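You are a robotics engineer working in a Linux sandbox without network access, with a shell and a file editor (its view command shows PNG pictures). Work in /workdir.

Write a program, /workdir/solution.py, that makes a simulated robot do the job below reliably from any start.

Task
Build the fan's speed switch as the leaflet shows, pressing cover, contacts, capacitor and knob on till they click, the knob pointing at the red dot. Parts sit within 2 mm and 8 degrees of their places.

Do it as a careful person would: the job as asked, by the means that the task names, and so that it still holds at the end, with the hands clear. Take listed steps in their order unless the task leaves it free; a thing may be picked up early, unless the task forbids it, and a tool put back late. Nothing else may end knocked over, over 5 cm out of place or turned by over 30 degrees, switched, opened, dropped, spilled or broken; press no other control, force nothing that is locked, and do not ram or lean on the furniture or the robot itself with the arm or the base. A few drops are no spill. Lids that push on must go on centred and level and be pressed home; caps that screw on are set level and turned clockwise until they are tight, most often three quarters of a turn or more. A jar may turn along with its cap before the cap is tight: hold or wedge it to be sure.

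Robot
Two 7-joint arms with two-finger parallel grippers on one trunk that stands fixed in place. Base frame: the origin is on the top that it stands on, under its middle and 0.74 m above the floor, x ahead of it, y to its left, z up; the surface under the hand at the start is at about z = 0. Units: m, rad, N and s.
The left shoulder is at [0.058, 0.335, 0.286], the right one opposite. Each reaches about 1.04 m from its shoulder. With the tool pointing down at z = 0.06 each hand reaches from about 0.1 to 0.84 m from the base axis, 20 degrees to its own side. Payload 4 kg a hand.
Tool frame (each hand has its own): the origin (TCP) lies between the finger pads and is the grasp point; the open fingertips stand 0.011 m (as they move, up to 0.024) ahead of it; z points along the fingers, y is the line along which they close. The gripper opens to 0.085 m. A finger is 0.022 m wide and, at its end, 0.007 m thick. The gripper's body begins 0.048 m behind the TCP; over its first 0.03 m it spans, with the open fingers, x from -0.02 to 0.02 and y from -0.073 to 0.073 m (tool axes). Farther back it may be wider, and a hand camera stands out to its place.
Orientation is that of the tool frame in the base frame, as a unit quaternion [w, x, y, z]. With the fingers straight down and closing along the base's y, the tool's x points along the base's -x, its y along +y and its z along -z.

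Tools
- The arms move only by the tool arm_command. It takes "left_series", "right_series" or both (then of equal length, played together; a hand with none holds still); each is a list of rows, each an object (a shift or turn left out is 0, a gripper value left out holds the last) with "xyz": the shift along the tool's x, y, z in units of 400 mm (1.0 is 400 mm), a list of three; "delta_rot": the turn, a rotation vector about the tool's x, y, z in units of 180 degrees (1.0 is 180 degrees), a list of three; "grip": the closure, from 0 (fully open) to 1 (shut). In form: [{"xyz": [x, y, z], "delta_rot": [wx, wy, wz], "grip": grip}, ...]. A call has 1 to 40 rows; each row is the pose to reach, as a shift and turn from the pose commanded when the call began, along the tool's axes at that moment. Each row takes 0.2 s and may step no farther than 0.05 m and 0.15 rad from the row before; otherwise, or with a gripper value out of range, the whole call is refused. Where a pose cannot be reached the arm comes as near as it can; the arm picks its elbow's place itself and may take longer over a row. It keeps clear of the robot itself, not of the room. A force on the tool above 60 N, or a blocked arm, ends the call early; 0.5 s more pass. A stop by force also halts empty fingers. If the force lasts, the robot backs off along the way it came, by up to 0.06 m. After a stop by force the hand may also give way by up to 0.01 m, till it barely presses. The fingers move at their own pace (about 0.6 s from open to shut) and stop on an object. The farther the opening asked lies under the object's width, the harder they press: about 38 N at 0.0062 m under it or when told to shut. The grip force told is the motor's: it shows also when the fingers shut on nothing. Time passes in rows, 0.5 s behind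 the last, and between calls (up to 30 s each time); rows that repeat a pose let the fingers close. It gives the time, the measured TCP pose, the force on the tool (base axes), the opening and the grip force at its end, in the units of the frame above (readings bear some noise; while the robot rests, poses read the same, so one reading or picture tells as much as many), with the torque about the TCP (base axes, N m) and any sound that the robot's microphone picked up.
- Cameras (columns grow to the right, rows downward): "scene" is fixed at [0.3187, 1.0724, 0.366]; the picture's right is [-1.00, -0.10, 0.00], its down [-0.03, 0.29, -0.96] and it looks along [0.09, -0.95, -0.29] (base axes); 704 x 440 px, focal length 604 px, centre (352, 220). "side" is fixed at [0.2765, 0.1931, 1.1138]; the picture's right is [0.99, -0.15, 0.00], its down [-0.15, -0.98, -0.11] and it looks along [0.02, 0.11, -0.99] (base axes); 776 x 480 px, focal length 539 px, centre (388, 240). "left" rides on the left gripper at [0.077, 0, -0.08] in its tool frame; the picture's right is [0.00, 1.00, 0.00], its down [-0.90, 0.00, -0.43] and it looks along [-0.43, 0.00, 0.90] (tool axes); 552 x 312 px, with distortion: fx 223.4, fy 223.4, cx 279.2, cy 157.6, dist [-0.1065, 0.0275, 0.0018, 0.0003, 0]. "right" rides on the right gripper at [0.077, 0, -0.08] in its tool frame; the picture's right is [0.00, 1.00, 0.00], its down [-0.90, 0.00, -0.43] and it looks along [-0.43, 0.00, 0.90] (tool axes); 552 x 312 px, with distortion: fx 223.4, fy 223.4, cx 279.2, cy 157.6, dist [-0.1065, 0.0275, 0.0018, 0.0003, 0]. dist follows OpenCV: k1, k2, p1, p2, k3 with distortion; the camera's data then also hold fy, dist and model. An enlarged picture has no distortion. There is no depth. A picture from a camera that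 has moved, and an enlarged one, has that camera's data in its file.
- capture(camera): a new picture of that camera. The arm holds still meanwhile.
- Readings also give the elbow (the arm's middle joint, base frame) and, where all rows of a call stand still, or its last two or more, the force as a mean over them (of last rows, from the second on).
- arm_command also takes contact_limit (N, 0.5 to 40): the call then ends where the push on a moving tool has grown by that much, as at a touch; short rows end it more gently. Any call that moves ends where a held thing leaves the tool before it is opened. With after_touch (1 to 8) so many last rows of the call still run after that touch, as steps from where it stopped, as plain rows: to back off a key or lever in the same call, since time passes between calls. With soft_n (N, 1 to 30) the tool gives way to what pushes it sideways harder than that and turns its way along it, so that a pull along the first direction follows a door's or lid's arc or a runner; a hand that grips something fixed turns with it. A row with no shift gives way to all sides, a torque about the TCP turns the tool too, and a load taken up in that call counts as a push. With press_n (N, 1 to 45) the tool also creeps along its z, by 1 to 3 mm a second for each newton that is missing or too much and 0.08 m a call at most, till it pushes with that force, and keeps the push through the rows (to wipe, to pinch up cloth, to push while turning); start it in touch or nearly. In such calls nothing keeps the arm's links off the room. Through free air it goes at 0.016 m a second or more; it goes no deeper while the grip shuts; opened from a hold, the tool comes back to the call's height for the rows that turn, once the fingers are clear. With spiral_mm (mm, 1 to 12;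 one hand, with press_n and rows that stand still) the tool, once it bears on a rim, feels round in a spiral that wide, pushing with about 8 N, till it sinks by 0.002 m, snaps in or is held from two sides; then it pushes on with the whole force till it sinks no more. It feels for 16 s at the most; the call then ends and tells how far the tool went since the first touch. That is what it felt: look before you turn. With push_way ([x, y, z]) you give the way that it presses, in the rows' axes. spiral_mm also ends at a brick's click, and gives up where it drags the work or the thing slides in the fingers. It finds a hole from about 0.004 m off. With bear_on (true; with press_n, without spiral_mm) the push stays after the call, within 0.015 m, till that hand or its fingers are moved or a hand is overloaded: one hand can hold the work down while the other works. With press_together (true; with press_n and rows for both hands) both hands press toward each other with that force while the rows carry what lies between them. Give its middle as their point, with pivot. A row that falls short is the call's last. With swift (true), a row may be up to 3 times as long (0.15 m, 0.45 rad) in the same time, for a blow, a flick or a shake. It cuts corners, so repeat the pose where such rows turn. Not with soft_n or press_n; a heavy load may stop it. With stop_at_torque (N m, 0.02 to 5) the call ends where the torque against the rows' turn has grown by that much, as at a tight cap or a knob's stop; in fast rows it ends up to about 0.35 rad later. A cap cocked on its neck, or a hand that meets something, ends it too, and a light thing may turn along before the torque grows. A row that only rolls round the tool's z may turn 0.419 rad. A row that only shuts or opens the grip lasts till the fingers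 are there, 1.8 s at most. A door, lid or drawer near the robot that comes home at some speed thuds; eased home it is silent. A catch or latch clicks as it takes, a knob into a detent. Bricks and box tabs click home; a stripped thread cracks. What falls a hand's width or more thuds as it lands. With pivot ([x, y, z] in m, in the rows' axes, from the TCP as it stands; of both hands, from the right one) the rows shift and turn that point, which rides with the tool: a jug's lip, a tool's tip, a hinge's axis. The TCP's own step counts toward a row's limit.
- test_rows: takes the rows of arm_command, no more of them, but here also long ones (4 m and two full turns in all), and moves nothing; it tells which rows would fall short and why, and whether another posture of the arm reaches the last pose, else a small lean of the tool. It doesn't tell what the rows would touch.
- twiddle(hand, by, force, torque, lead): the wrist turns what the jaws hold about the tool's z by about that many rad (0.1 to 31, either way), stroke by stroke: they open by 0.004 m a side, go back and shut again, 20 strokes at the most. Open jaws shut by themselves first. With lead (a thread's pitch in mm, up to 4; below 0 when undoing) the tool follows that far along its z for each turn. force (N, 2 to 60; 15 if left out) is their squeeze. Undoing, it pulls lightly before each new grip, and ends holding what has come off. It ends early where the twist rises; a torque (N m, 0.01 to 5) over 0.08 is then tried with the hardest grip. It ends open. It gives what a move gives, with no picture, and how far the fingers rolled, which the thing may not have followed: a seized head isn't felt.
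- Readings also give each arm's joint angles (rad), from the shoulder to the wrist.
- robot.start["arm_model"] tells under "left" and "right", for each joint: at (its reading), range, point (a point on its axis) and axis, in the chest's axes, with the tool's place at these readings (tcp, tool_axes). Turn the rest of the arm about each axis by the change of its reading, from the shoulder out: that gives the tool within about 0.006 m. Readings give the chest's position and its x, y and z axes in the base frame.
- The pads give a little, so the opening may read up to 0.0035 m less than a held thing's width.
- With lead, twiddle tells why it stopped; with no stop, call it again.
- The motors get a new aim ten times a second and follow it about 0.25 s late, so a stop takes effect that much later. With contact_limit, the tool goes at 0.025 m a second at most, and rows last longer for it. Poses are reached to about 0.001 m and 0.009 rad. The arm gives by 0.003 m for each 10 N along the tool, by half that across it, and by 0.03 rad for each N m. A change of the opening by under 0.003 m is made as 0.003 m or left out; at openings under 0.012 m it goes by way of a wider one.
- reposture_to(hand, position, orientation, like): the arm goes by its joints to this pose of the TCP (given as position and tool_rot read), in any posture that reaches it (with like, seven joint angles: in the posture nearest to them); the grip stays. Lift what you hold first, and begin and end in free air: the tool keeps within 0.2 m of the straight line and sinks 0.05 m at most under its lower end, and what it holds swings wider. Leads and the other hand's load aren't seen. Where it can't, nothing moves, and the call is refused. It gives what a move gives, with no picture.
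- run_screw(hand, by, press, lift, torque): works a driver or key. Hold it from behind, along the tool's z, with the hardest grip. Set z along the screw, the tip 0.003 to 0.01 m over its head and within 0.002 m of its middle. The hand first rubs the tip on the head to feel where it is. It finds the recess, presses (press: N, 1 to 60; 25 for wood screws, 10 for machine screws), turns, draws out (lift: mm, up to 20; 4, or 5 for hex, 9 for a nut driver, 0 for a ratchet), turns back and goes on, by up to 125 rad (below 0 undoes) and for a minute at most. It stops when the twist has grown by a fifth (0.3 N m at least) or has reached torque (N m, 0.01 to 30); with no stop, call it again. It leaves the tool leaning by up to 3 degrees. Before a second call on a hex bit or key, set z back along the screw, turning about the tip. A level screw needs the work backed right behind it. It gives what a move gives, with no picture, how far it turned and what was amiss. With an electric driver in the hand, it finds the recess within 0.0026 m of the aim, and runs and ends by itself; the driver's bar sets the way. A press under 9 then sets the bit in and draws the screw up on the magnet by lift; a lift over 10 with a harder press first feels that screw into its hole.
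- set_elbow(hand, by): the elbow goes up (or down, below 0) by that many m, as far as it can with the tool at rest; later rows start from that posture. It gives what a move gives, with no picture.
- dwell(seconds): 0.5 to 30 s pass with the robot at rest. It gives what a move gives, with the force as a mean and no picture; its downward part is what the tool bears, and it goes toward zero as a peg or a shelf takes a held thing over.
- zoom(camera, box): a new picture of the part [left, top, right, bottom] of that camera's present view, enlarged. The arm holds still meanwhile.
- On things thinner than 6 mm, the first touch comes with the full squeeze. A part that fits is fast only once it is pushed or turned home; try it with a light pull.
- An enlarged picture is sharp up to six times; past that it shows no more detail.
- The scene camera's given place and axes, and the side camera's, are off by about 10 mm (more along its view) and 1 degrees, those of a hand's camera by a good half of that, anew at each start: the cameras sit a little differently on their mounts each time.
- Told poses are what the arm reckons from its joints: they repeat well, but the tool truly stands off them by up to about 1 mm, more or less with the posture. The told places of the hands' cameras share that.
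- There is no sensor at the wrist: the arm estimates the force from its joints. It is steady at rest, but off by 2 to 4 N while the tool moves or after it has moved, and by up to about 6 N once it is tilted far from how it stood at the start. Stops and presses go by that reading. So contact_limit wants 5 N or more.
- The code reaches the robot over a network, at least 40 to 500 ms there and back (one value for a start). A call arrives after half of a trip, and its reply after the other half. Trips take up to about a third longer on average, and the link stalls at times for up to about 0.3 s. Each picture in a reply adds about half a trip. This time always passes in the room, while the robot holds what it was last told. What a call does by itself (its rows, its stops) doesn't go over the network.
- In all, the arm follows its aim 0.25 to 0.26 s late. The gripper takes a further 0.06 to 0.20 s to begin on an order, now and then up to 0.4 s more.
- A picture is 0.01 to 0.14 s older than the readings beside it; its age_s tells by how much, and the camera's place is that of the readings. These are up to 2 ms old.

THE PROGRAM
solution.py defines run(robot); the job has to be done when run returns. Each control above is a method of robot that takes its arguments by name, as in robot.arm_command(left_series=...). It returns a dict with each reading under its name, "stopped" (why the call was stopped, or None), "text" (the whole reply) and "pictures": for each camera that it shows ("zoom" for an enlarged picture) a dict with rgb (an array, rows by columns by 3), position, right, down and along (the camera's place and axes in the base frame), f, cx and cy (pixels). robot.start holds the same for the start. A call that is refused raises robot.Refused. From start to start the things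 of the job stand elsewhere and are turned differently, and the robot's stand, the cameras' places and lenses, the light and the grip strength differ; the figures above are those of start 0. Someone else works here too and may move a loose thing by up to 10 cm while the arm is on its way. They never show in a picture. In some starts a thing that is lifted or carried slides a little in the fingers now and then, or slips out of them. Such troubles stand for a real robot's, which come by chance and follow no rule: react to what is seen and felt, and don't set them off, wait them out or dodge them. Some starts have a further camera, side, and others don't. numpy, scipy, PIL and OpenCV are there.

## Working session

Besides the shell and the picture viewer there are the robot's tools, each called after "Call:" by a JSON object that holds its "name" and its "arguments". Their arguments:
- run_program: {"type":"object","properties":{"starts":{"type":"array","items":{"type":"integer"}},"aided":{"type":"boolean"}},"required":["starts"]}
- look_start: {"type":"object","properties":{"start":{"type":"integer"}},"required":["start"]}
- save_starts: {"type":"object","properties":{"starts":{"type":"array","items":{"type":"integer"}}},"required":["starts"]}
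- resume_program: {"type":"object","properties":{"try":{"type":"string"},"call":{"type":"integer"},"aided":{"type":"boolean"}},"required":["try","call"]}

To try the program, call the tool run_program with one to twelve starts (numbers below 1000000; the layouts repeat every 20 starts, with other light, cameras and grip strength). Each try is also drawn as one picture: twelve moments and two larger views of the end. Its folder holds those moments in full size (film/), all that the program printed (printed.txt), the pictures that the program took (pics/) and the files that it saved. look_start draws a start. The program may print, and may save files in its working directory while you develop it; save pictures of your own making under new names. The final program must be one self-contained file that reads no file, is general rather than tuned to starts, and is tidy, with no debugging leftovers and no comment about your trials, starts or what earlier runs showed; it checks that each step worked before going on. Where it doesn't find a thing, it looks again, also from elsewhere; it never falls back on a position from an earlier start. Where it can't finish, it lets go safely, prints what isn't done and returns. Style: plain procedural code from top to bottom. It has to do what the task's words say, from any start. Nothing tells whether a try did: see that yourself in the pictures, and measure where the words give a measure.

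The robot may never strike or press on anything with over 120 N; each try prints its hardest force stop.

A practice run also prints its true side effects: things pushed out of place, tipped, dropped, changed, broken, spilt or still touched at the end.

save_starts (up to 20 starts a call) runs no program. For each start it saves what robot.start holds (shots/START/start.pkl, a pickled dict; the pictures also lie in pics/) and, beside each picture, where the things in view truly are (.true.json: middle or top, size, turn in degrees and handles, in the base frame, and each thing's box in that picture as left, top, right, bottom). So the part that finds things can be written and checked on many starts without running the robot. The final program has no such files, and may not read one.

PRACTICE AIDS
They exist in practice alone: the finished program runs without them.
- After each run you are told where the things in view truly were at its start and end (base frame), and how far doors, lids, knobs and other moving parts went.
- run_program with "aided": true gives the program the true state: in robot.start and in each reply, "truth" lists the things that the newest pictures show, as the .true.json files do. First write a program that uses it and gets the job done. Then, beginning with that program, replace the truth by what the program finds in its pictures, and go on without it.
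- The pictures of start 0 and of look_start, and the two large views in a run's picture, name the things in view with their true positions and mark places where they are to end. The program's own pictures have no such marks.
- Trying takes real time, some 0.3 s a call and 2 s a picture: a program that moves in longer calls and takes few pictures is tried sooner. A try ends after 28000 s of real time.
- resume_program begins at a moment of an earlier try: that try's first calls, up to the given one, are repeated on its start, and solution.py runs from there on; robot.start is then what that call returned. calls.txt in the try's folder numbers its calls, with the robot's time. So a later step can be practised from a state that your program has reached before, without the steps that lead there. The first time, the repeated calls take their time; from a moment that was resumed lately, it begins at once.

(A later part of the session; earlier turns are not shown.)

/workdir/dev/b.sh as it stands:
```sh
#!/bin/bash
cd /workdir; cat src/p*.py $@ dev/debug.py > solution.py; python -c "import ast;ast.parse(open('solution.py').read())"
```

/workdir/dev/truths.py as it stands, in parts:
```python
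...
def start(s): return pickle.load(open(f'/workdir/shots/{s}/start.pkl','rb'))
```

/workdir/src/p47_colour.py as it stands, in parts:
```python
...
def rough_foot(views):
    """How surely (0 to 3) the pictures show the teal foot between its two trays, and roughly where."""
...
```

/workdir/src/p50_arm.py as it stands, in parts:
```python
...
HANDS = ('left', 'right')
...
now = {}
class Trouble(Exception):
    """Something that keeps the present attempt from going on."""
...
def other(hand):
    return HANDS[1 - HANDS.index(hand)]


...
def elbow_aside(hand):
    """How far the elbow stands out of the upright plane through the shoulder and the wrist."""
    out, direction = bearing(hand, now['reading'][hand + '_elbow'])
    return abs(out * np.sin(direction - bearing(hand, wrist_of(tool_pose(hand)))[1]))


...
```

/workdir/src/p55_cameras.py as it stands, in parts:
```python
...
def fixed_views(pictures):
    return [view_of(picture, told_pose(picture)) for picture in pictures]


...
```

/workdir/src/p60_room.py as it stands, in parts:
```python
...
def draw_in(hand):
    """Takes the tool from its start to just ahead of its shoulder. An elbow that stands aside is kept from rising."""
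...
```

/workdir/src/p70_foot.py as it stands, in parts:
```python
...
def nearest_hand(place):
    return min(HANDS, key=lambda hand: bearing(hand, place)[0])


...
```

Call:
{"name": "run_program", "arguments": {"starts": [570,571,572,573,575,576,581,584,594,597,599,618]}}

```text
start 570: the program ran to its end; ended at 660 s after 354 calls; force stops 0; side effects: none; picture: runs/052_start570/film.png
truly, at the start (base frame, m): weighted fan foot middle [0.364, 0.243, 0.025], turned -133.0 degrees; key spring middle [0.551, 0.478, 0.011], turned -136.0 degrees; red switch key middle [0.53, 0.372, 0.017], turned -136.0 degrees; key spring middle [0.519, 0.447, 0.011], turned -136.0 degrees; white switch key middle [0.594, 0.433, 0.017], turned -136.0 degrees; key spring middle [0.487, 0.417, 0.011], turned -136.0 degrees; yellow switch key middle [0.498, 0.342, 0.017], turned -136.0 degrees; key spring middle [0.456, 0.386, 0.011], turned -136.0 degrees; blue switch key middle [0.562, 0.402, 0.017], turned -136.0 degrees; latch bar middle [0.596, 0.335, 0.012], turned -136.0 degrees; contact block middle [0.229, 0.137, 0.016], turned -141.0 degrees; contact block middle [0.185, 0.101, 0.016], turned -141.0 degrees; contact block middle [0.141, 0.066, 0.016], turned -141.0 degrees; switch cover middle [0.268, -0.001, 0.014], turned -141.0 degrees; capacitor middle [0.254, 0.085, 0.019], turned -141.0 degrees; timer knob middle [0.186, 0.03, 0.013], turned -141.0 degrees
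truly, at the end (base frame, m): weighted fan foot middle [0.364, 0.243, 0.025], turned -133.0 degrees; key spring middle [0.323, 0.264, 0.031], turned -123.0 degrees; red switch key middle [0.358, 0.302, 0.05], turned -133.0 degrees; key spring middle [0.305, 0.245, 0.031], turned -88.0 degrees; white switch key middle [0.341, 0.282, 0.05], turned -132.0 degrees; key spring middle [0.34, 0.283, 0.031], turned -90.0 degrees; yellow switch key middle [0.323, 0.263, 0.05], turned -132.0 degrees; key spring middle [0.358, 0.302, 0.031], turned -88.0 degrees; blue switch key middle [0.306, 0.244, 0.05], turned -132.0 degrees; latch bar middle [0.349, 0.257, 0.032], turned -133.0 degrees; contact block middle [0.364, 0.226, 0.036], turned -133.0 degrees; contact block middle [0.347, 0.206, 0.036], turned -133.0 degrees; contact block middle [0.382, 0.245, 0.036], turned -131.0 degrees; switch cover middle [0.338, 0.268, 0.034], turned -133.0 degrees; capacitor middle [0.439, 0.251, 0.039], turned -132.0 degrees; timer knob middle [0.363, 0.165, 0.034], turned -132.0 degrees
The speed switch is built.

start 571: the program ran to its end; ended at 647 s after 385 calls; force stops 0; side effects: none; picture: runs/052_start571/film.png
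truly, at the start (base frame, m): weighted fan foot middle [0.368, 0.207, 0.025], turned -141.0 degrees; key spring middle [0.544, 0.466, 0.011], turned -134.0 degrees; red switch key middle [0.528, 0.36, 0.017], turned -134.0 degrees; key spring middle [0.513, 0.434, 0.011], turned -134.0 degrees; white switch key middle [0.589, 0.423, 0.017], turned -134.0 degrees; key spring middle [0.483, 0.403, 0.011], turned -134.0 degrees; yellow switch key middle [0.497, 0.328, 0.017], turned -134.0 degrees; key spring middle [0.452, 0.371, 0.011], turned -134.0 degrees; blue switch key middle [0.558, 0.391, 0.017], turned -134.0 degrees; latch bar middle [0.595, 0.326, 0.012], turned -134.0 degrees; contact block middle [0.211, 0.115, 0.016], turned -135.0 degrees; contact block middle [0.172, 0.076, 0.016], turned -135.0 degrees; contact block middle [0.132, 0.036, 0.016], turned -135.0 degrees; switch cover middle [0.265, -0.018, 0.014], turned -135.0 degrees; capacitor middle [0.243, 0.067, 0.019], turned -135.0 degrees; timer knob middle [0.18, 0.005, 0.013], turned -135.0 degrees
truly, at the end (base frame, m): weighted fan foot middle [0.368, 0.207, 0.025], turned -141.0 degrees; key spring middle [0.311, 0.217, 0.031], turned -121.0 degrees; red switch key middle [0.371, 0.266, 0.05], turned -141.0 degrees; key spring middle [0.35, 0.25, 0.031], turned -96.0 degrees; white switch key middle [0.351, 0.25, 0.05], turned -141.0 degrees; key spring middle [0.331, 0.233, 0.031], turned -94.0 degrees; yellow switch key middle [0.33, 0.233, 0.05], turned -141.0 degrees; key spring middle [0.37, 0.266, 0.031], turned -95.0 degrees; blue switch key middle [0.31, 0.217, 0.05], turned -141.0 degrees; latch bar middle [0.356, 0.223, 0.032], turned -141.0 degrees; contact block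 middle [0.346, 0.173, 0.036], turned -141.0 degrees; contact block middle [0.386, 0.206, 0.036], turned -140.0 degrees; contact block middle [0.366, 0.19, 0.036], turned -141.0 degrees; switch cover middle [0.345, 0.235, 0.034], turned -141.0 degrees; capacitor middle [0.443, 0.204, 0.038], turned -141.0 degrees; timer knob middle [0.356, 0.13, 0.034], turned -140.0 degrees
Trying again: the capacitor is not where it was.
The speed switch is built.

start 572: the program ran to its end; ended at 554 s after 363 calls; force stops 0; side effects: none; picture: runs/052_start572/film.png
truly, at the start (base frame, m): weighted fan foot middle [0.371, 0.202, 0.025], turned -134.0 degrees; key spring middle [0.554, 0.449, 0.011], turned -131.0 degrees; red switch key middle [0.542, 0.341, 0.017], turned -131.0 degrees; key spring middle [0.525, 0.415, 0.011], turned -131.0 degrees; white switch key middle [0.6, 0.408, 0.017], turned -131.0 degrees; key spring middle [0.496, 0.382, 0.011], turned -131.0 degrees; yellow switch key middle [0.514, 0.308, 0.017], turned -131.0 degrees; key spring middle [0.467, 0.349, 0.011], turned -131.0 degrees; blue switch key middle [0.571, 0.375, 0.017], turned -131.0 degrees; latch bar middle [0.611, 0.311, 0.012], turned -131.0 degrees; contact block middle [0.221, 0.102, 0.016], turned -132.0 degrees; contact block middle [0.184, 0.061, 0.016], turned -132.0 degrees; contact block middle [0.146, 0.019, 0.016], turned -132.0 degrees; switch cover middle [0.282, -0.027, 0.014], turned -132.0 degrees; capacitor middle [0.255, 0.056, 0.019], turned -132.0 degrees; timer knob middle [0.196, -0.009, 0.013], turned -132.0 degrees
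truly, at the end (base frame, m): weighted fan foot middle [0.371, 0.202, 0.025], turned -134.0 degrees; key spring middle [0.33, 0.223, 0.031], turned -76.0 degrees; red switch key middle [0.366, 0.26, 0.05], turned -134.0 degrees; key spring middle [0.348, 0.242, 0.031], turned -90.0 degrees; white switch key middle [0.348, 0.241, 0.05], turned -135.0 degrees; key spring middle [0.366, 0.26, 0.031], turned -86.0 degrees; yellow switch key middle [0.33, 0.223, 0.05], turned -134.0 degrees; key spring middle [0.312, 0.204, 0.031], turned -88.0 degrees; blue switch key middle [0.312, 0.204, 0.05], turned -134.0 degrees; latch bar middle [0.356, 0.215, 0.032], turned -134.0 degrees; contact block middle [0.388, 0.202, 0.036], turned -134.0 degrees; contact block middle [0.37, 0.184, 0.036], turned -135.0 degrees; contact block middle [0.352, 0.165, 0.036], turned -135.0 degrees; switch cover middle [0.345, 0.227, 0.034], turned -134.0 degrees; capacitor middle [0.446, 0.207, 0.039], turned -135.0 degrees; timer knob middle [0.367, 0.124, 0.034], turned -134.0 degrees
Trying again: the spring is not where it was.
The speed switch is built.

start 573: the program ran to its end; ended at 629 s after 351 calls; force stops 0; side effects: none; picture: runs/052_start573/film.png
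truly, at the start (base frame, m): weighted fan foot middle [0.36, 0.236, 0.025], turned -142.0 degrees; key spring middle [0.556, 0.465, 0.011], turned -131.0 degrees; red switch key middle [0.545, 0.358, 0.017], turned -131.0 degrees; key spring middle [0.527, 0.432, 0.011], turned -131.0 degrees; white switch key middle [0.602, 0.424, 0.017], turned -131.0 degrees; key spring middle [0.498, 0.399, 0.011], turned -131.0 degrees; yellow switch key middle [0.516, 0.325, 0.017], turned -131.0 degrees; key spring middle [0.469, 0.365, 0.011], turned -131.0 degrees; blue switch key middle [0.574, 0.391, 0.017], turned -131.0 degrees; latch bar middle [0.614, 0.327, 0.012], turned -131.0 degrees; contact block middle [0.198, 0.128, 0.016], turned -134.0 degrees; contact block middle [0.159, 0.088, 0.016], turned -134.0 degrees; contact block middle [0.12, 0.047, 0.016], turned -134.0 degrees; switch cover middle [0.254, -0.004, 0.014], turned -134.0 degrees; capacitor middle [0.23, 0.08, 0.019], turned -134.0 degrees; timer knob middle [0.169, 0.017, 0.013], turned -134.0 degrees
truly, at the end (base frame, m): weighted fan foot middle [0.36, 0.236, 0.025], turned -142.0 degrees; key spring middle [0.301, 0.247, 0.031], turned -121.0 degrees; red switch key middle [0.363, 0.295, 0.05], turned -142.0 degrees; key spring middle [0.322, 0.263, 0.031], turned -97.0 degrees; white switch key middle [0.343, 0.279, 0.05], turned -142.0 degrees; key spring middle [0.343, 0.279, 0.031], turned -96.0 degrees; yellow switch key middle [0.322, 0.263, 0.05], turned -142.0 degrees; key spring middle [0.364, 0.295, 0.031], turned -93.0 degrees; blue switch key middle [0.302, 0.247, 0.05], turned -142.0 degrees; latch bar middle [0.348, 0.252, 0.032], turned -142.0 degrees; contact block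 middle [0.336, 0.203, 0.036], turned -140.0 degrees; contact block middle [0.377, 0.235, 0.036], turned -142.0 degrees; contact block middle [0.357, 0.219, 0.036], turned -142.0 degrees; switch cover middle [0.338, 0.264, 0.034], turned -142.0 degrees; capacitor middle [0.435, 0.231, 0.038], turned -143.0 degrees; timer knob middle [0.346, 0.159, 0.034], turned -142.0 degrees
The speed switch is built.

start 575: the program ran to its end; ended at 542 s after 362 calls; force stops 0; side effects: none; picture: runs/052_start575/film.png
truly, at the start (base frame, m): weighted fan foot middle [0.358, 0.215, 0.025], turned -136.0 degrees; key spring middle [0.549, 0.464, 0.011], turned -138.0 degrees; red switch key middle [0.526, 0.359, 0.017], turned -138.0 degrees; key spring middle [0.516, 0.434, 0.011], turned -138.0 degrees; white switch key middle [0.591, 0.418, 0.017], turned -138.0 degrees; key spring middle [0.484, 0.405, 0.011], turned -138.0 degrees; yellow switch key middle [0.493, 0.329, 0.017], turned -138.0 degrees; key spring middle [0.451, 0.375, 0.011], turned -138.0 degrees; blue switch key middle [0.558, 0.388, 0.017], turned -138.0 degrees; latch bar middle [0.59, 0.32, 0.012], turned -138.0 degrees; contact block middle [0.231, 0.102, 0.016], turned -137.0 degrees; contact block middle [0.19, 0.064, 0.016], turned -137.0 degrees; contact block middle [0.149, 0.026, 0.016], turned -137.0 degrees; switch cover middle [0.28, -0.033, 0.014], turned -137.0 degrees; capacitor middle [0.26, 0.053, 0.019], turned -137.0 degrees; timer knob middle [0.196, -0.007, 0.013], turned -137.0 degrees
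truly, at the end (base frame, m): weighted fan foot middle [0.357, 0.216, 0.025], turned -136.0 degrees; key spring middle [0.299, 0.221, 0.031], turned -126.0 degrees; red switch key middle [0.356, 0.274, 0.05], turned -137.0 degrees; key spring middle [0.318, 0.238, 0.031], turned -97.0 degrees; white switch key middle [0.337, 0.256, 0.05], turned -137.0 degrees; key spring middle [0.337, 0.256, 0.031], turned -98.0 degrees; yellow switch key middle [0.318, 0.238, 0.05], turned -137.0 degrees; key spring middle [0.355, 0.274, 0.031], turned -91.0 degrees; blue switch key middle [0.299, 0.22, 0.05], turned -137.0 degrees; latch bar middle [0.344, 0.23, 0.032], turned -136.0 degrees; contact block middle [0.337, 0.18, 0.036], turned -137.0 degrees; contact block middle [0.375, 0.216, 0.036], turned -136.0 degrees; contact block middle [0.356, 0.198, 0.036], turned -137.0 degrees; switch cover middle [0.333, 0.242, 0.034], turned -137.0 degrees; capacitor middle [0.432, 0.218, 0.039], turned -136.0 degrees; timer knob middle [0.351, 0.138, 0.034], turned -136.0 degrees
Trying again: the latch bar is not where it was.
The speed switch is built.

start 576: the program ran to its end; ended at 511 s after 337 calls; force stops 0; side effects: none; picture: runs/052_start576/film.png
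truly, at the start (base frame, m): weighted fan foot middle [0.385, 0.19, 0.025], turned -130.0 degrees; key spring middle [0.565, 0.451, 0.011], turned -131.0 degrees; red switch key middle [0.554, 0.344, 0.017], turned -131.0 degrees; key spring middle [0.536, 0.418, 0.011], turned -131.0 degrees; white switch key middle [0.612, 0.41, 0.017], turned -131.0 degrees; key spring middle [0.507, 0.385, 0.011], turned -131.0 degrees; yellow switch key middle [0.525, 0.311, 0.017], turned -131.0 degrees; key spring middle [0.478, 0.351, 0.011], turned -131.0 degrees; blue switch key middle [0.583, 0.377, 0.017], turned -131.0 degrees; latch bar middle [0.623, 0.313, 0.012], turned -131.0 degrees; contact block middle [0.191, 0.128, 0.016], turned -133.0 degrees; contact block middle [0.153, 0.087, 0.016], turned -133.0 degrees; contact block middle [0.115, 0.046, 0.016], turned -133.0 degrees; switch cover middle [0.25, -0.002, 0.014], turned -133.0 degrees; capacitor middle [0.224, 0.082, 0.019], turned -133.0 degrees; timer knob middle [0.164, 0.017, 0.013], turned -133.0 degrees
truly, at the end (base frame, m): weighted fan foot middle [0.385, 0.19, 0.025], turned -130.0 degrees; key spring middle [0.326, 0.189, 0.031], turned -82.0 degrees; red switch key middle [0.376, 0.248, 0.05], turned -130.0 degrees; key spring middle [0.342, 0.208, 0.031], turned -81.0 degrees; white switch key middle [0.36, 0.228, 0.05], turned -130.0 degrees; key spring middle [0.359, 0.228, 0.031], turned -80.0 degrees; yellow switch key middle [0.342, 0.209, 0.05], turned -130.0 degrees; key spring middle [0.377, 0.248, 0.031], turned -79.0 degrees; blue switch key middle [0.326, 0.189, 0.05], turned -130.0 degrees; latch bar middle [0.37, 0.203, 0.032], turned -130.0 degrees; contact block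 middle [0.369, 0.153, 0.036], turned -131.0 degrees; contact block middle [0.402, 0.192, 0.036], turned -130.0 degrees; contact block middle [0.385, 0.172, 0.036], turned -131.0 degrees; switch cover middle [0.357, 0.213, 0.034], turned -130.0 degrees; capacitor middle [0.459, 0.201, 0.039], turned -131.0 degrees; timer knob middle [0.387, 0.112, 0.034], turned -131.0 degrees
The speed switch is built.

start 581: the program ran to its end; ended at 5 s after 3 calls; force stops 0; side effects: none; picture: runs/052_start581/film.png
truly, at the start (base frame, m): weighted fan foot middle [0.232, -0.088, 0.025], turned -101.0 degrees; key spring middle [0.155, 0.219, 0.011], turned -88.0 degrees; red switch key middle [0.219, 0.133, 0.017], turned -88.0 degrees; key spring middle [0.156, 0.175, 0.011], turned -88.0 degrees; white switch key middle [0.217, 0.221, 0.017], turned -88.0 degrees; key spring middle [0.157, 0.131, 0.011], turned -88.0 degrees; yellow switch key middle [0.221, 0.089, 0.017], turned -88.0 degrees; key spring middle [0.159, 0.087, 0.011], turned -88.0 degrees; blue switch key middle [0.218, 0.177, 0.017], turned -88.0 degrees; latch bar middle [0.291, 0.158, 0.012], turned -88.0 degrees; contact block middle [0.168, -0.269, 0.016], turned -90.0 degrees; contact block middle [0.168, -0.325, 0.016], turned -90.0 degrees; contact block middle [0.168, -0.381, 0.016], turned -90.0 degrees; switch cover middle [0.3, -0.325, 0.014], turned -90.0 degrees; capacitor middle [0.224, -0.281, 0.019], turned -90.0 degrees; timer knob middle [0.224, -0.369, 0.013], turned -90.0 degrees
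truly, at the end (base frame, m): weighted fan foot middle [0.232, -0.088, 0.025], turned -101.0 degrees; key spring middle [0.155, 0.219, 0.011], turned -88.0 degrees; red switch key middle [0.219, 0.133, 0.017], turned -88.0 degrees; key spring middle [0.156, 0.175, 0.011], turned -88.0 degrees; white switch key middle [0.217, 0.221, 0.017], turned -88.0 degrees; key spring middle [0.157, 0.131, 0.011], turned -88.0 degrees; yellow switch key middle [0.221, 0.089, 0.017], turned -88.0 degrees; key spring middle [0.159, 0.087, 0.011], turned -88.0 degrees; blue switch key middle [0.218, 0.177, 0.017], turned -88.0 degrees; latch bar middle [0.291, 0.158, 0.012], turned -88.0 degrees; contact block middle [0.168, -0.269, 0.016], turned -90.0 degrees; contact block middle [0.168, -0.325, 0.016], turned -90.0 degrees; contact block middle [0.168, -0.381, 0.016], turned -90.0 degrees; switch cover middle [0.3, -0.325, 0.014], turned -90.0 degrees; capacitor middle [0.224, -0.281, 0.019], turned -90.0 degrees; timer knob middle [0.224, -0.369, 0.013], turned -90.0 degrees
Stopped: the left arm met something on its way in. Not done: latch bar, spring, spring, spring, spring, red key, white key, yellow key, blue key, cover, contact, contact, contact, capacitor, knob.

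start 584: the program ran to its end; ended at 544 s after 368 calls; force stops 0; side effects: none; picture: runs/052_start584/film.png
truly, at the start (base frame, m): weighted fan foot middle [0.214, -0.085, 0.025], turned -84.0 degrees; key spring middle [0.153, 0.223, 0.011], turned -86.0 degrees; red switch key middle [0.221, 0.139, 0.017], turned -86.0 degrees; key spring middle [0.156, 0.179, 0.011], turned -86.0 degrees; white switch key middle [0.215, 0.227, 0.017], turned -86.0 degrees; key spring middle [0.159, 0.135, 0.011], turned -86.0 degrees; yellow switch key middle [0.224, 0.096, 0.017], turned -86.0 degrees; key spring middle [0.162, 0.091, 0.011], turned -86.0 degrees; blue switch key middle [0.218, 0.183, 0.017], turned -86.0 degrees; latch bar middle [0.291, 0.166, 0.012], turned -86.0 degrees; contact block middle [0.173, -0.262, 0.016], turned -91.0 degrees; contact block middle [0.172, -0.318, 0.016], turned -91.0 degrees; contact block middle [0.172, -0.374, 0.016], turned -91.0 degrees; switch cover middle [0.304, -0.32, 0.014], turned -91.0 degrees; capacitor middle [0.229, -0.275, 0.019], turned -91.0 degrees; timer knob middle [0.228, -0.363, 0.013], turned -91.0 degrees
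truly, at the end (base frame, m): weighted fan foot middle [0.214, -0.085, 0.025], turned -84.0 degrees; key spring middle [0.169, -0.076, 0.031], turned -15.0 degrees; red switch key middle [0.167, -0.05, 0.05], turned -84.0 degrees; key spring middle [0.172, -0.102, 0.031], turned -48.0 degrees; white switch key middle [0.169, -0.076, 0.05], turned -84.0 degrees; key spring middle [0.166, -0.051, 0.031], turned -83.0 degrees; yellow switch key middle [0.172, -0.102, 0.05], turned -84.0 degrees; blue switch key middle [0.175, -0.128, 0.05], turned -84.0 degrees; latch bar middle [0.195, -0.087, 0.032], turned -84.0 degrees; contact block middle [0.23, -0.122, 0.036], turned -85.0 degrees; contact block middle [0.225, -0.071, 0.036], turned -85.0 degrees; contact block middle [0.228, -0.096, 0.036], turned -85.0 degrees; switch cover middle [0.179, -0.088, 0.034], turned -84.0 degrees; capacitor middle [0.258, -0.024, 0.039], turned -84.0 degrees; timer knob middle [0.272, -0.137, 0.034], turned -86.0 degrees; contact tray middle [0.244, -0.319, 0.006], turned -91.0 degrees
The speed switch is built.

start 594: the program ran to its end; ended at 562 s after 385 calls; force stops 0; side effects: none; picture: runs/052_start594/film.png
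truly, at the start (base frame, m): weighted fan foot middle [0.187, 0.129, 0.025], turned -89.0 degrees; key spring middle [0.192, 0.43, 0.011], turned -92.0 degrees; red switch key middle [0.251, 0.34, 0.017], turned -92.0 degrees; key spring middle [0.19, 0.386, 0.011], turned -92.0 degrees; white switch key middle [0.253, 0.428, 0.017], turned -92.0 degrees; key spring middle [0.189, 0.342, 0.011], turned -92.0 degrees; yellow switch key middle [0.25, 0.296, 0.017], turned -92.0 degrees; key spring middle [0.188, 0.298, 0.011], turned -92.0 degrees; blue switch key middle [0.252, 0.384, 0.017], turned -92.0 degrees; latch bar middle [0.324, 0.36, 0.012], turned -92.0 degrees; contact block middle [0.161, -0.069, 0.016], turned -94.0 degrees; contact block middle [0.157, -0.125, 0.016], turned -94.0 degrees; contact block middle [0.153, -0.181, 0.016], turned -94.0 degrees; switch cover middle [0.289, -0.134, 0.014], turned -94.0 degrees; capacitor middle [0.216, -0.085, 0.019], turned -94.0 degrees; timer knob middle [0.21, -0.173, 0.013], turned -94.0 degrees
truly, at the end (base frame, m): weighted fan foot middle [0.188, 0.129, 0.025], turned -89.0 degrees; key spring middle [0.144, 0.089, 0.031], turned -94.0 degrees; red switch key middle [0.142, 0.167, 0.05], turned -89.0 degrees; key spring middle [0.143, 0.141, 0.031], turned -88.0 degrees; white switch key middle [0.143, 0.141, 0.05], turned -89.0 degrees; key spring middle [0.144, 0.115, 0.031], turned -90.0 degrees; yellow switch key middle [0.144, 0.115, 0.05], turned -89.0 degrees; key spring middle [0.143, 0.168, 0.031], turned -55.0 degrees; blue switch key middle [0.144, 0.089, 0.05], turned -89.0 degrees; latch bar middle [0.168, 0.128, 0.032], turned -89.0 degrees; contact block middle [0.2, 0.09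, 0.036], turned -89.0 degrees; contact block middle [0.199, 0.142, 0.036], turned -90.0 degrees; contact block middle [0.2, 0.116, 0.036], turned -88.0 degrees; switch cover middle [0.152, 0.128, 0.034], turned -89.0 degrees; capacitor middle [0.236, 0.186, 0.039], turned -88.0 degrees; timer knob middle [0.241, 0.072, 0.034], turned -90.0 degrees
The speed switch is built.

start 597: the program ran to its end; ended at 664 s after 416 calls; force stops 0; side effects: none; picture: runs/052_start597/film.png
truly, at the start (base frame, m): weighted fan foot middle [0.232, -0.101, 0.025], turned -87.0 degrees; key spring middle [0.156, 0.215, 0.011], turned -88.0 degrees; red switch key middle [0.221, 0.129, 0.017], turned -88.0 degrees; key spring middle [0.157, 0.171, 0.011], turned -88.0 degrees; white switch key middle [0.218, 0.217, 0.017], turned -88.0 degrees; key spring middle [0.159, 0.127, 0.011], turned -88.0 degrees; yellow switch key middle [0.222, 0.085, 0.017], turned -88.0 degrees; key spring middle [0.161, 0.083, 0.011], turned -88.0 degrees; blue switch key middle [0.219, 0.173, 0.017], turned -88.0 degrees; latch bar middle [0.292, 0.154, 0.012], turned -88.0 degrees; contact block middle [0.168, -0.269, 0.016], turned -90.0 degrees; contact block middle [0.168, -0.325, 0.016], turned -90.0 degrees; contact block middle [0.168, -0.381, 0.016], turned -90.0 degrees; switch cover middle [0.3, -0.325, 0.014], turned -90.0 degrees; capacitor middle [0.224, -0.281, 0.019], turned -90.0 degrees; timer knob middle [0.224, -0.369, 0.013], turned -90.0 degrees
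truly, at the end (base frame, m): weighted fan foot middle [0.232, -0.101, 0.025], turned -87.0 degrees; red switch key middle [0.186, -0.064, 0.05], turned -87.0 degrees; white switch key middle [0.188, -0.091, 0.05], turned -87.0 degrees; yellow switch key middle [0.189, -0.117, 0.05], turned -87.0 degrees; blue switch key middle [0.19, -0.142, 0.05], turned -87.0 degrees; latch bar middle [0.213, -0.102, 0.032], turned -87.0 degrees; contact block middle [0.246, -0.139, 0.036], turned -88.0 degrees; contact block middle [0.245, -0.113, 0.036], turned -87.0 degrees; contact block middle [0.244, -0.087, 0.036], turned -87.0 degrees; switch cover middle [0.196, -0.103, 0.034], turned -87.0 degrees; capacitor middle [0.279, -0.042, 0.039], turned -87.0 degrees; timer knob middle [0.287, -0.156, 0.034], turned -86.0 degrees; contact tray middle [0.24, -0.325, 0.006], turned -90.0 degrees; switch leaflet middle [0.505, -0.081, 0.133], turned -88.0 degrees; key tray middle [0.23, 0.151, 0.006], turned -88.0 degrees
Trying again: the capacitor is not where it was.
The speed switch is built.

start 599: the program ran to its end; ended at 653 s after 401 calls; force stops 0; side effects: none; picture: runs/052_start599/film.png
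truly, at the start (base frame, m): weighted fan foot middle [0.188, 0.124, 0.025], turned -99.0 degrees; key spring middle [0.185, 0.429, 0.011], turned -90.0 degrees; red switch key middle [0.247, 0.341, 0.017], turned -90.0 degrees; key spring middle [0.185, 0.385, 0.011], turned -90.0 degrees; white switch key middle [0.247, 0.429, 0.017], turned -90.0 degrees; key spring middle [0.185, 0.341, 0.011], turned -90.0 degrees; yellow switch key middle [0.247, 0.297, 0.017], turned -90.0 degrees; key spring middle [0.185, 0.297, 0.011], turned -90.0 degrees; blue switch key middle [0.247, 0.385, 0.017], turned -90.0 degrees; latch bar middle [0.319, 0.363, 0.012], turned -90.0 degrees; contact block middle [0.167, -0.068, 0.016], turned -88.0 degrees; contact block middle [0.169, -0.124, 0.016], turned -88.0 degrees; contact block middle [0.171, -0.18, 0.016], turned -88.0 degrees; switch cover middle [0.301, -0.119, 0.014], turned -88.0 degrees; capacitor middle [0.223, -0.078, 0.019], turned -88.0 degrees; timer knob middle [0.226, -0.166, 0.013], turned -88.0 degrees
truly, at the end (base frame, m): weighted fan foot middle [0.274, 0.142, 0.025], turned -97.0 degrees; key spring middle [0.229, 0.134, 0.031], turned -97.0 degrees; red switch key middle [0.236, 0.186, 0.05], turned -97.0 degrees; key spring middle [0.232, 0.161, 0.031], turned -98.0 degrees; white switch key middle [0.232, 0.161, 0.05], turned -97.0 degrees; key spring middle [0.235, 0.186, 0.031], turned -62.0 degrees; yellow switch key middle [0.229, 0.135, 0.05], turned -97.0 degrees; key spring middle [0.225, 0.109, 0.031], turned -64.0 degrees; blue switch key middle [0.226, 0.109, 0.05], turned -97.0 degrees; latch bar middle [0.254, 0.145, 0.032], turned -97.0 degrees; contact block middle [0.284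, 0.128, 0.036], turned -97.0 degrees; contact block middle [0.288, 0.154, 0.036], turned -98.0 degrees; contact block middle [0.281, 0.102, 0.036], turned -98.0 degrees; switch cover middle [0.238, 0.147, 0.034], turned -98.0 degrees; capacitor middle [0.331, 0.191, 0.039], turned -98.0 degrees; timer knob middle [0.318, 0.078, 0.034], turned -97.0 degrees
The speed switch is built.

start 618: the program ran to its end; ended at 519 s after 363 calls; force stops 0; side effects: none; picture: runs/052_start618/film.png
truly, at the start (base frame, m): weighted fan foot middle [0.368, -0.184, 0.025], turned -56.0 degrees; key spring middle [0.127, 0.005, 0.011], turned -44.0 degrees; red switch key middle [0.234, -0.011, 0.017], turned -44.0 degrees; key spring middle [0.159, -0.026, 0.011], turned -44.0 degrees; white switch key middle [0.17, 0.05, 0.017], turned -44.0 degrees; key spring middle [0.191, -0.056, 0.011], turned -44.0 degrees; yellow switch key middle [0.266, -0.041, 0.017], turned -44.0 degrees; key spring middle [0.223, -0.086, 0.011], turned -44.0 degrees; blue switch key middle [0.202, 0.019, 0.017], turned -44.0 degrees; latch bar middle [0.267, 0.056, 0.012], turned -44.0 degrees; contact block middle [0.447, -0.357, 0.016], turned -46.0 degrees; contact block middle [0.486, -0.397, 0.016], turned -46.0 degrees; contact block middle [0.525, -0.437, 0.016], turned -46.0 degrees; switch cover middle [0.581, -0.305, 0.014], turned -46.0 degrees; capacitor middle [0.496, -0.326, 0.019], turned -46.0 degrees; timer knob middle [0.557, -0.39, 0.013], turned -46.0 degrees
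truly, at the end (base frame, m): weighted fan foot middle [0.368, -0.184, 0.025], turned -56.0 degrees; key spring middle [0.339, -0.22, 0.031], turned 170.0 degrees; red switch key middle [0.309, -0.177, 0.05], turned -56.0 degrees; white switch key middle [0.324, -0.199, 0.05], turned -56.0 degrees; yellow switch key middle [0.339, -0.22, 0.05], turned -57.0 degrees; key spring middle [0.31, -0.177, 0.031], turned -164.0 degrees; blue switch key middle [0.354, -0.241, 0.05], turned -56.0 degrees; latch bar middle [0.351, -0.195, 0.032], turned -56.0 degrees; contact block middle [0.4, -0.21, 0.036], turned -56.0 degrees; contact block middle [0.37, -0.167, 0.036], turned -56.0 degrees; contact block middle [0.385, -0.188, 0.036], turned -56.0 degrees; switch cover middle [0.338, -0.204, 0.034], turned -55.0 degrees; capacitor middle [0.377, -0.11, 0.038], turned -56.0 degrees; timer knob middle [0.443, -0.203, 0.034], turned -55.0 degrees; switch leaflet middle [0.58, 0.014, 0.133], turned -44.0 degrees; contact tray middle [0.538, -0.347, 0.006], turned -46.0 degrees
The speed switch is built.
```

```bash
cd /workdir && cmp solution.py dev/solution_052.py && cat runs/052_start581/calls.txt runs/052_start581/printed.txt; ls runs/052_start581/film runs/052_start581/pics; sed -n 60,140p dev/debug.py
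```

```text
1 2.1 s arm_command
2 3.3 s set_elbow
3 4.8 s arm_command
Stopped: the left arm met something on its way in. Not done: latch bar, spring, spring, spring, spring, red key, white key, yellow key, blue key, cover, contact, contact, contact, capacitor, knob.
runs/052_start581/film:
00_0s.png
01_0s.png
02_0s.png
03_0s.png
04_0s.png
05_0s.png
06_5s.png
07_5s.png
08_5s.png
09_5s.png
10_5s.png
11_5s.png

runs/052_start581/pics:
000_left.json
000_left.png
000_right.json
000_right.png
000_scene.json
000_scene.png
000_side.json
000_side.png
_begin,_set_out=begin,set_out
def begin(robot):
    if not RESUME: return _begin(robot)
    now.clear(); now.update(pickle.load(open(RESUME,'rb')),robot=robot)
    if 'calibrated' not in now:
        now['calibrated']=set(now['mount'])
        for h in HANDS: now['mount'].setdefault(h,pose((0.077, 0, -0.0802), turn((0, -0.4448, 0)) @ turn((0, 0, np.pi / 2))))
def set_out(robot):
    if not RESUME: _set_out(robot)
_ft=find_trays
def find_trays(h):
    a=yaw_of(now['bench']); _ft(h); log('  trays',np.round(now['trays'],3)[:,:2].tolist(),'bench %.0f -> %.0f'%(np.degrees(a),np.degrees(yaw_of(now['bench']))))
_dot=find_red_dot
def find_red_dot(s):
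    a=_dot(s); log('  dot %.1f'%np.degrees(a)); return a
_out=is_guided
def is_guided(hand,step):
    h=_out(hand,step); log('  out',mm(difference(now['foot']@seat_of(step),tool_pose(hand)@now['held']['hold'])),h,now['snapped']); return h
def true_of(kind,near):
    c=[t for t in now.get('truth') or [] if kind.split()[0] in t['name']]
    return min(c,key=lambda t:np.linalg.norm(t['centre']-near)) if c else None
_held=sight_held
def sight_held(hand):
    H=now['held']['hold']; kind=now['held']['kind']
    try: _held(hand)
    finally:
        c=apply(tool_pose(hand)@H,(0,0,KINDS[kind]['size'][2]/2*MM)); t=true_of(kind,c)
        log('  hold',mm(now['held']['hold'][:3,3]-H[:3,3]),mm(turn_of(now['held']['hold']@inverse(H))),*(('TRUE',mm(tool_pose(hand)[:3,:3].T@(t['centre']-c)),t['tilt']) if t else ()))
_sits=sits_right
def sits_right(hand,step,h):
    r=_sits(hand,step,h); S=now['foot']@seat_of(step); t=true_of(step['kind'],S[:3,3]); log('  sits',r,*(('TRUE',mm(S[:3,:3].T@(t['centre']-S[:3,3])),t['foot_top_z'],t['tilt']) if t else ())); return r
_pt=pointer_turn
def pointer_turn(view,T):
    a=_pt(view,T)
    if caller(3)!='parts_in': log('  pointer',caller(2),caller(3),'%.1f deg'%np.degrees(a))
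    return a
class Spy:
    def __init__(s,r): s.r=r; s.start=r.start; s.Refused=r.Refused
    def __getattr__(s,n):
        f=getattr(s.r,n)
        def g(**k):
            CALLS[0]+=1
            try: x=f(**k)
            except s.r.Refused as e: log('  REFUSED',n,e); raise
            if n=='test_rows': now['why']=x['text'][:170]
            if n in('reposture_to','set_elbow'): log('  ',n,k.get('by',''),x[k['hand']+'_joint angles'],x[k['hand']+'_elbow'],x['stopped'],x['time'])
            if 'truth' in x and n in('zoom','capture'): now['truth']=x['truth']
            if n in('zoom','capture','test_rows') and 'heard' in x['text']: log('  HEARD in',n,[l for l in x['text'].split('\n') if 'heard' in l])
            return x
        return g
_Trouble=Trouble
class Trouble(_Trouble):
    def __init__(s,*a): super().__init__(*a); log('!!! TROUBLE',caller(),*a)
_run=run
def run(robot):
    t=_time.time()
    try: _run(Spy(robot))
    except Exception: log(traceback.format_exc()); raise
    finally:
        pickle.dump(LOG,open('log.pkl','wb')); log('real %.0f s'%(_time.time()-t))
```

View /workdir/runs/052_start581/film.png

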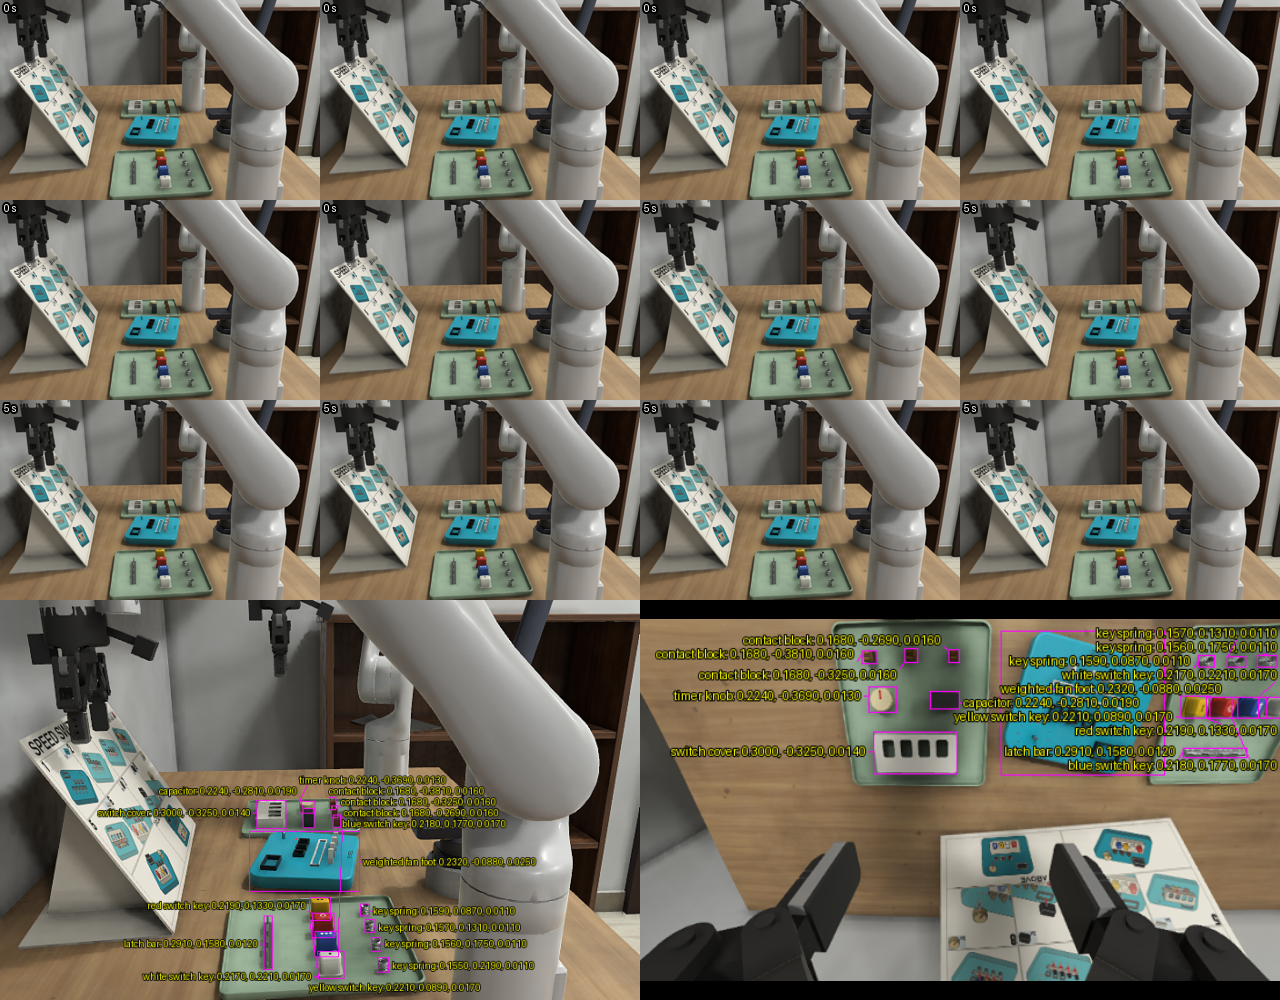

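```bash
cd /workdir && cat > dev/probe_in.py <<'E'


def set_out(robot):
    for h in HANDS:
        print(h, robot.start[h + '_position'], robot.start[h + '_joint angles'], robot.start[h + '_elbow'], elbow_aside(h))
    pictures = list(robot.start['pictures'].values())
    sure, bench = rough_foot(fixed_views(pictures))
    try:
        draw_in(other(nearest_hand(bench[:3, 3])))
        draw_in(nearest_hand(bench[:3, 3]))
    finally:
        print(now['reading']['text'])
    raise Trouble('probe')
E
bash dev/b.sh dev/probe_in.py
```

```text
(no output)
```

Call:
{"name": "run_program", "arguments": {"starts": [581], "aided": true}}

```text
start 581: the program ran to its end; ended at 5 s after 3 calls; force stops 0; side effects: none; picture: runs/053_start581/film.png
truly, at the start (base frame, m): weighted fan foot middle [0.232, -0.088, 0.025], turned -101.0 degrees; key spring middle [0.155, 0.219, 0.011], turned -88.0 degrees; red switch key middle [0.219, 0.133, 0.017], turned -88.0 degrees; key spring middle [0.156, 0.175, 0.011], turned -88.0 degrees; white switch key middle [0.217, 0.221, 0.017], turned -88.0 degrees; key spring middle [0.157, 0.131, 0.011], turned -88.0 degrees; yellow switch key middle [0.221, 0.089, 0.017], turned -88.0 degrees; key spring middle [0.159, 0.087, 0.011], turned -88.0 degrees; blue switch key middle [0.218, 0.177, 0.017], turned -88.0 degrees; latch bar middle [0.291, 0.158, 0.012], turned -88.0 degrees; contact block middle [0.168, -0.269, 0.016], turned -90.0 degrees; contact block middle [0.168, -0.325, 0.016], turned -90.0 degrees; contact block middle [0.168, -0.381, 0.016], turned -90.0 degrees; switch cover middle [0.3, -0.325, 0.014], turned -90.0 degrees; capacitor middle [0.224, -0.281, 0.019], turned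 -90.0 degrees; timer knob middle [0.224, -0.369, 0.013], turned -90.0 degrees
truly, at the end (base frame, m): weighted fan foot middle [0.232, -0.088, 0.025], turned -101.0 degrees; key spring middle [0.155, 0.219, 0.011], turned -88.0 degrees; red switch key middle [0.219, 0.133, 0.017], turned -88.0 degrees; key spring middle [0.156, 0.175, 0.011], turned -88.0 degrees; white switch key middle [0.217, 0.221, 0.017], turned -88.0 degrees; key spring middle [0.157, 0.131, 0.011], turned -88.0 degrees; yellow switch key middle [0.221, 0.089, 0.017], turned -88.0 degrees; key spring middle [0.159, 0.087, 0.011], turned -88.0 degrees; blue switch key middle [0.218, 0.177, 0.017], turned -88.0 degrees; latch bar middle [0.291, 0.158, 0.012], turned -88.0 degrees; contact block middle [0.168, -0.269, 0.016], turned -90.0 degrees; contact block middle [0.168, -0.325, 0.016], turned -90.0 degrees; contact block middle [0.168, -0.381, 0.016], turned -90.0 degrees; switch cover middle [0.3, -0.325, 0.014], turned -90.0 degrees; capacitor middle [0.224, -0.281, 0.019], turned -90.0 degrees; timer knob middle [0.224, -0.369, 0.013], turned -90.0 degrees
left [0.5432, 0.0209, 0.2811] [0.293, 0.745, -0.651, 0.972, 0.424, 1.538, 2.325] [0.3319, 0.2552, 0.5981] 0.0836650264226472
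right [0.272, -0.2594, 0.3148] [1.225, -0.297, 0.663, 2.023, 0.183, 1.358, 2.522] [0.0261, -0.445, 0.6888] 0.09857776271381623
time: 4.8
left_position: [0.517, 0.0403, 0.2618]
left_tool_rot: [-0.011, -0.027, 1.0, 0.004]
left_ft_force: [0.9, -0.9, -1.1]
left_moment: [0.17, 0.22, 0.13]
left_opening: 0.0851
left_finger_force: 0.1
left_joint angles: [0.239, 0.691, -0.66, 1.143, 0.396, 1.45, 2.251]
left_elbow: [0.3191, 0.2739, 0.6118]
right_position: [0.2721, -0.2593, 0.3148]
right_tool_rot: [0.0, -0.001, 1.0, 0.001]
right_ft_force: [0.1, 0.0, 0.0]
right_moment: [0.0, 0.01, 0.0]
right_opening: 0.0851
right_finger_force: 0.1
right_joint angles: [1.225, -0.297, 0.663, 2.023, 0.183, 1.358, 2.522]
right_elbow: [0.0259, -0.4441, 0.6889]
left joints allow a turn about the tool's z of: [1.047, -6.109]
the left upper arm leant on something, up to 63 N
chest position: [0.0, 0.0001, 0.2858]
chest axes: [[1.0, 0.0, 0.0], [0.0, 1.0, 0.0], [0.0, 0.0, 1.0]]
hardest press of base, trunk or arm so far: 62 N
stops so far: 2
stopped in row 1 (left hand): the arm was blocked (upper arm on something outside); the commanded pose is now the measured one
Stopped: the left arm met something on its way in. Not done: latch bar, spring, spring, spring, spring, red key, white key, yellow key, blue key, cover, contact, contact, contact, capacitor, knob.
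```

```bash
cd /workdir && cp dev/solution_052.py solution.py; cut -c1-520 runs/053_start581/trace.txt; cat runs/052_start581/pics/000_side.json | head -c 400
```

```text
    send l draw_in 2  {'contact_limit': 20} to [525.1  42.9 274.3] err [-2.2 -2.6 -6.5] F [0.7, -0.8, 0.3] op 0.0851 el [0.319 0.273 0.613] 0.09 q7 2.264 ['the left upper arm leant on something, up to 45 N', 'hardest press of base, trunk or arm so far: 45 N'] t 2.1
   set_elbow -0.014900000000000024 [0.239, 0.689, -0.66, 1.122, 0.4, 1.461, 2.262] [0.319, 0.2739, 0.613] stopped (left hand): the arm was blocked (upper arm on something outside); the commanded pose is now the measured one 3.3
    send l draw_in 2  {'contact_limit': 20} to [507.   64.8 267.6] err [ 10.  -24.5  -5.8] F [0.9, -0.9, -1.1] op 0.0851 el [0.319 0.274 0.612] 0.09 q7 2.251 ['the left upper arm leant on something, up to 63 N', 'hardest press of base, trunk or arm so far: 62 N', 'stops so far: 2', 'stopped in row 1 (left hand): the arm was blocked (upper arm on something outside); the commanded pose is now the measured one'] t 4.8
!!! TROUBLE draw_in the left arm met something on its way in
real 5 s
{"position": [-0.2061, 0.1198, 1.3214], "right": [-0.5944, -0.8041, 0.0], "down": [-0.7611, 0.5626, -0.3228], "along": [0.2596, -0.1919, -0.9465], "f": 659.4, "cx": 388.0, "cy": 240.0, "age_s": 0.106}
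```

View /workdir/runs/052_start581/pics/000_side.png

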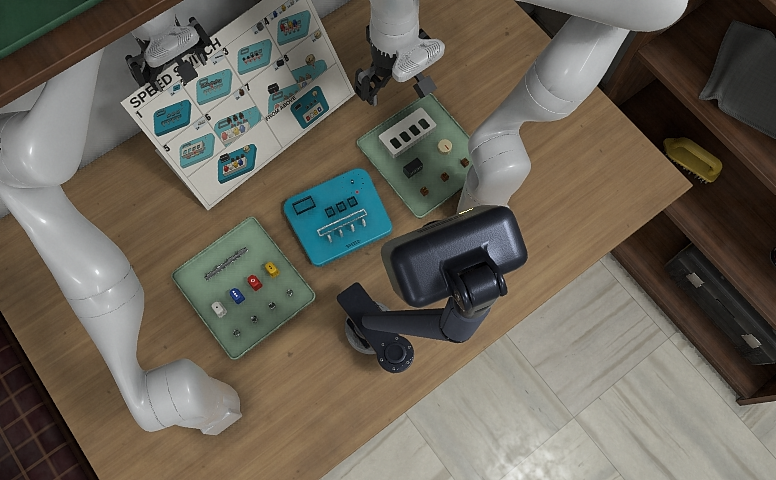

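```bash
cd /workdir && ls shots | tr '\n' ' '; echo; ls runs/*/trace.txt | wc -l; grep -l "leant" runs/*/trace.txt | tr '\n' ' '; echo; for f in $(grep -l "leant" runs/*/trace.txt); do echo "$f: $(grep -m1 leant $f | sed -E 's/err \[[^]]*\] F \[[^]]*\]//' | cut -c1-230)"; done
```

```text
0 1 10 100 101 102 103 104 105 106 107 108 109 11 110 111 112 113 114 115 116 117 118 119 12 13 14 15 16 17 18 19 2 221 222 224 226 229 233 234 237 238 239 3 341 342 344 346 349 353 354 357 358 359 4 438 446 5 6 7 8 9 
147
runs/014_start21/trace.txt runs/023_start81/trace.txt runs/024_start401/trace.txt runs/025_start438/trace.txt runs/044_start502/trace.txt runs/053_start581/trace.txt 
runs/014_start21/trace.txt:     send r park 11   to [ 174.3 -618.1  260. ]  op 0.0853 0.0 el 0.6 q7 -1.655 ['the right upper arm leant on something, up to 81 N', 'hardest press of base, trunk or arm so far: 77 N', 'stops so far: 1', 'stopped in row 9 (right 
runs/023_start81/trace.txt:     send r pick_up 14 gap 0.0240  to [417.6 -47.1 134. ]  op 0.0237 el [ 0.28 -0.28  0.64] 0.10 q7 0.271 ['the right upper arm leant on something, up to 73 N', 'hardest press of base, trunk or arm so far: 73 N', 'stops so far: 1',
runs/024_start401/trace.txt:     send r pick_up 16  {'contact_limit': 10} to [ 176.7 -380.6   38.8]  op 0.024 el [ 0.3   -0.31   0.631] 0.07 q7 0.534 ['the right upper arm leant on something, up to 68 N', 'hardest press of base, trunk or arm so far: 68 N', 's
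runs/025_start438/trace.txt:     send l park 6   to [330. 330. 200.]  op 0.085 el [-0.027  0.208  0.679] 0.14 q7 -2.152 ['the left forearm leant on something, up to 50 N', 'hardest press of base, trunk or arm so far: 46 N', 'stops so far: 2', 'stopped in row 
runs/044_start502/trace.txt:     send l go_over 14 gap 0.0850  to [ 264.5 -154.2  110. ]  op 0.0853 el [0.149 0.077 0.61 ] 0.00 q7 0.367 ['the left forearm leant on something, up to 77 N', 'hardest press of base, trunk or arm so far: 72 N', 'stops so far: 1',
runs/053_start581/trace.txt:     send l draw_in 2  {'contact_limit': 20} to [525.1  42.9 274.3]  op 0.0851 el [0.319 0.273 0.613] 0.09 q7 2.264 ['the left upper arm leant on something, up to 45 N', 'hardest press of base, trunk or arm so far: 45 N'] t 2.1
```

Call:
{"name": "save_starts", "arguments": {"starts": [581,601,604,617,621,624,637,641,644,657,614,619,634,639,638,658,600,602,603,605]}}

```text
shots/581: start.pkl, pics/000_scene.true.json, pics/000_right.true.json, pics/000_left.true.json, pics/000_side.true.json
shots/601: start.pkl, pics/000_scene.true.json, pics/000_right.true.json, pics/000_left.true.json, pics/000_side.true.json
shots/604: start.pkl, pics/000_scene.true.json, pics/000_right.true.json, pics/000_left.true.json, pics/000_side.true.json
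shots/617: start.pkl, pics/000_scene.true.json, pics/000_right.true.json, pics/000_left.true.json, pics/000_side.true.json
shots/621: start.pkl, pics/000_scene.true.json, pics/000_right.true.json, pics/000_left.true.json, pics/000_side.true.json
shots/624: start.pkl, pics/000_scene.true.json, pics/000_right.true.json, pics/000_left.true.json, pics/000_side.true.json
shots/637: start.pkl, pics/000_scene.true.json, pics/000_right.true.json, pics/000_left.true.json, pics/000_side.true.json
shots/641: start.pkl, pics/000_scene.true.json, pics/000_right.true.json, pics/000_left.true.json, pics/000_side.true.json
shots/644: start.pkl, pics/000_scene.true.json, pics/000_right.true.json, pics/000_left.true.json, pics/000_side.true.json
shots/657: start.pkl, pics/000_scene.true.json, pics/000_right.true.json, pics/000_left.true.json, pics/000_side.true.json
shots/614: start.pkl, pics/000_scene.true.json, pics/000_right.true.json, pics/000_left.true.json, pics/000_side.true.json
shots/619: start.pkl, pics/000_scene.true.json, pics/000_right.true.json, pics/000_left.true.json, pics/000_side.true.json
shots/634: start.pkl, pics/000_scene.true.json, pics/000_right.true.json, pics/000_left.true.json, pics/000_side.true.json
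shots/639: start.pkl, pics/000_scene.true.json, pics/000_right.true.json, pics/000_left.true.json, pics/000_side.true.json
shots/638: start.pkl, pics/000_scene.true.json, pics/000_right.true.json, pics/000_left.true.json, pics/000_side.true.json
shots/658: start.pkl, pics/000_scene.true.json, pics/000_right.true.json, pics/000_left.true.json, pics/000_side.true.json
shots/600: start.pkl, pics/000_scene.true.json, pics/000_right.true.json, pics/000_left.true.json, pics/000_side.true.json
shots/602: start.pkl, pics/000_scene.true.json, pics/000_right.true.json, pics/000_left.true.json, pics/000_side.true.json
shots/603: start.pkl, pics/000_scene.true.json, pics/000_right.true.json, pics/000_left.true.json, pics/000_side.true.json
shots/605: start.pkl, pics/000_scene.true.json, pics/000_right.true.json, pics/000_left.true.json, pics/000_side.true.json
```

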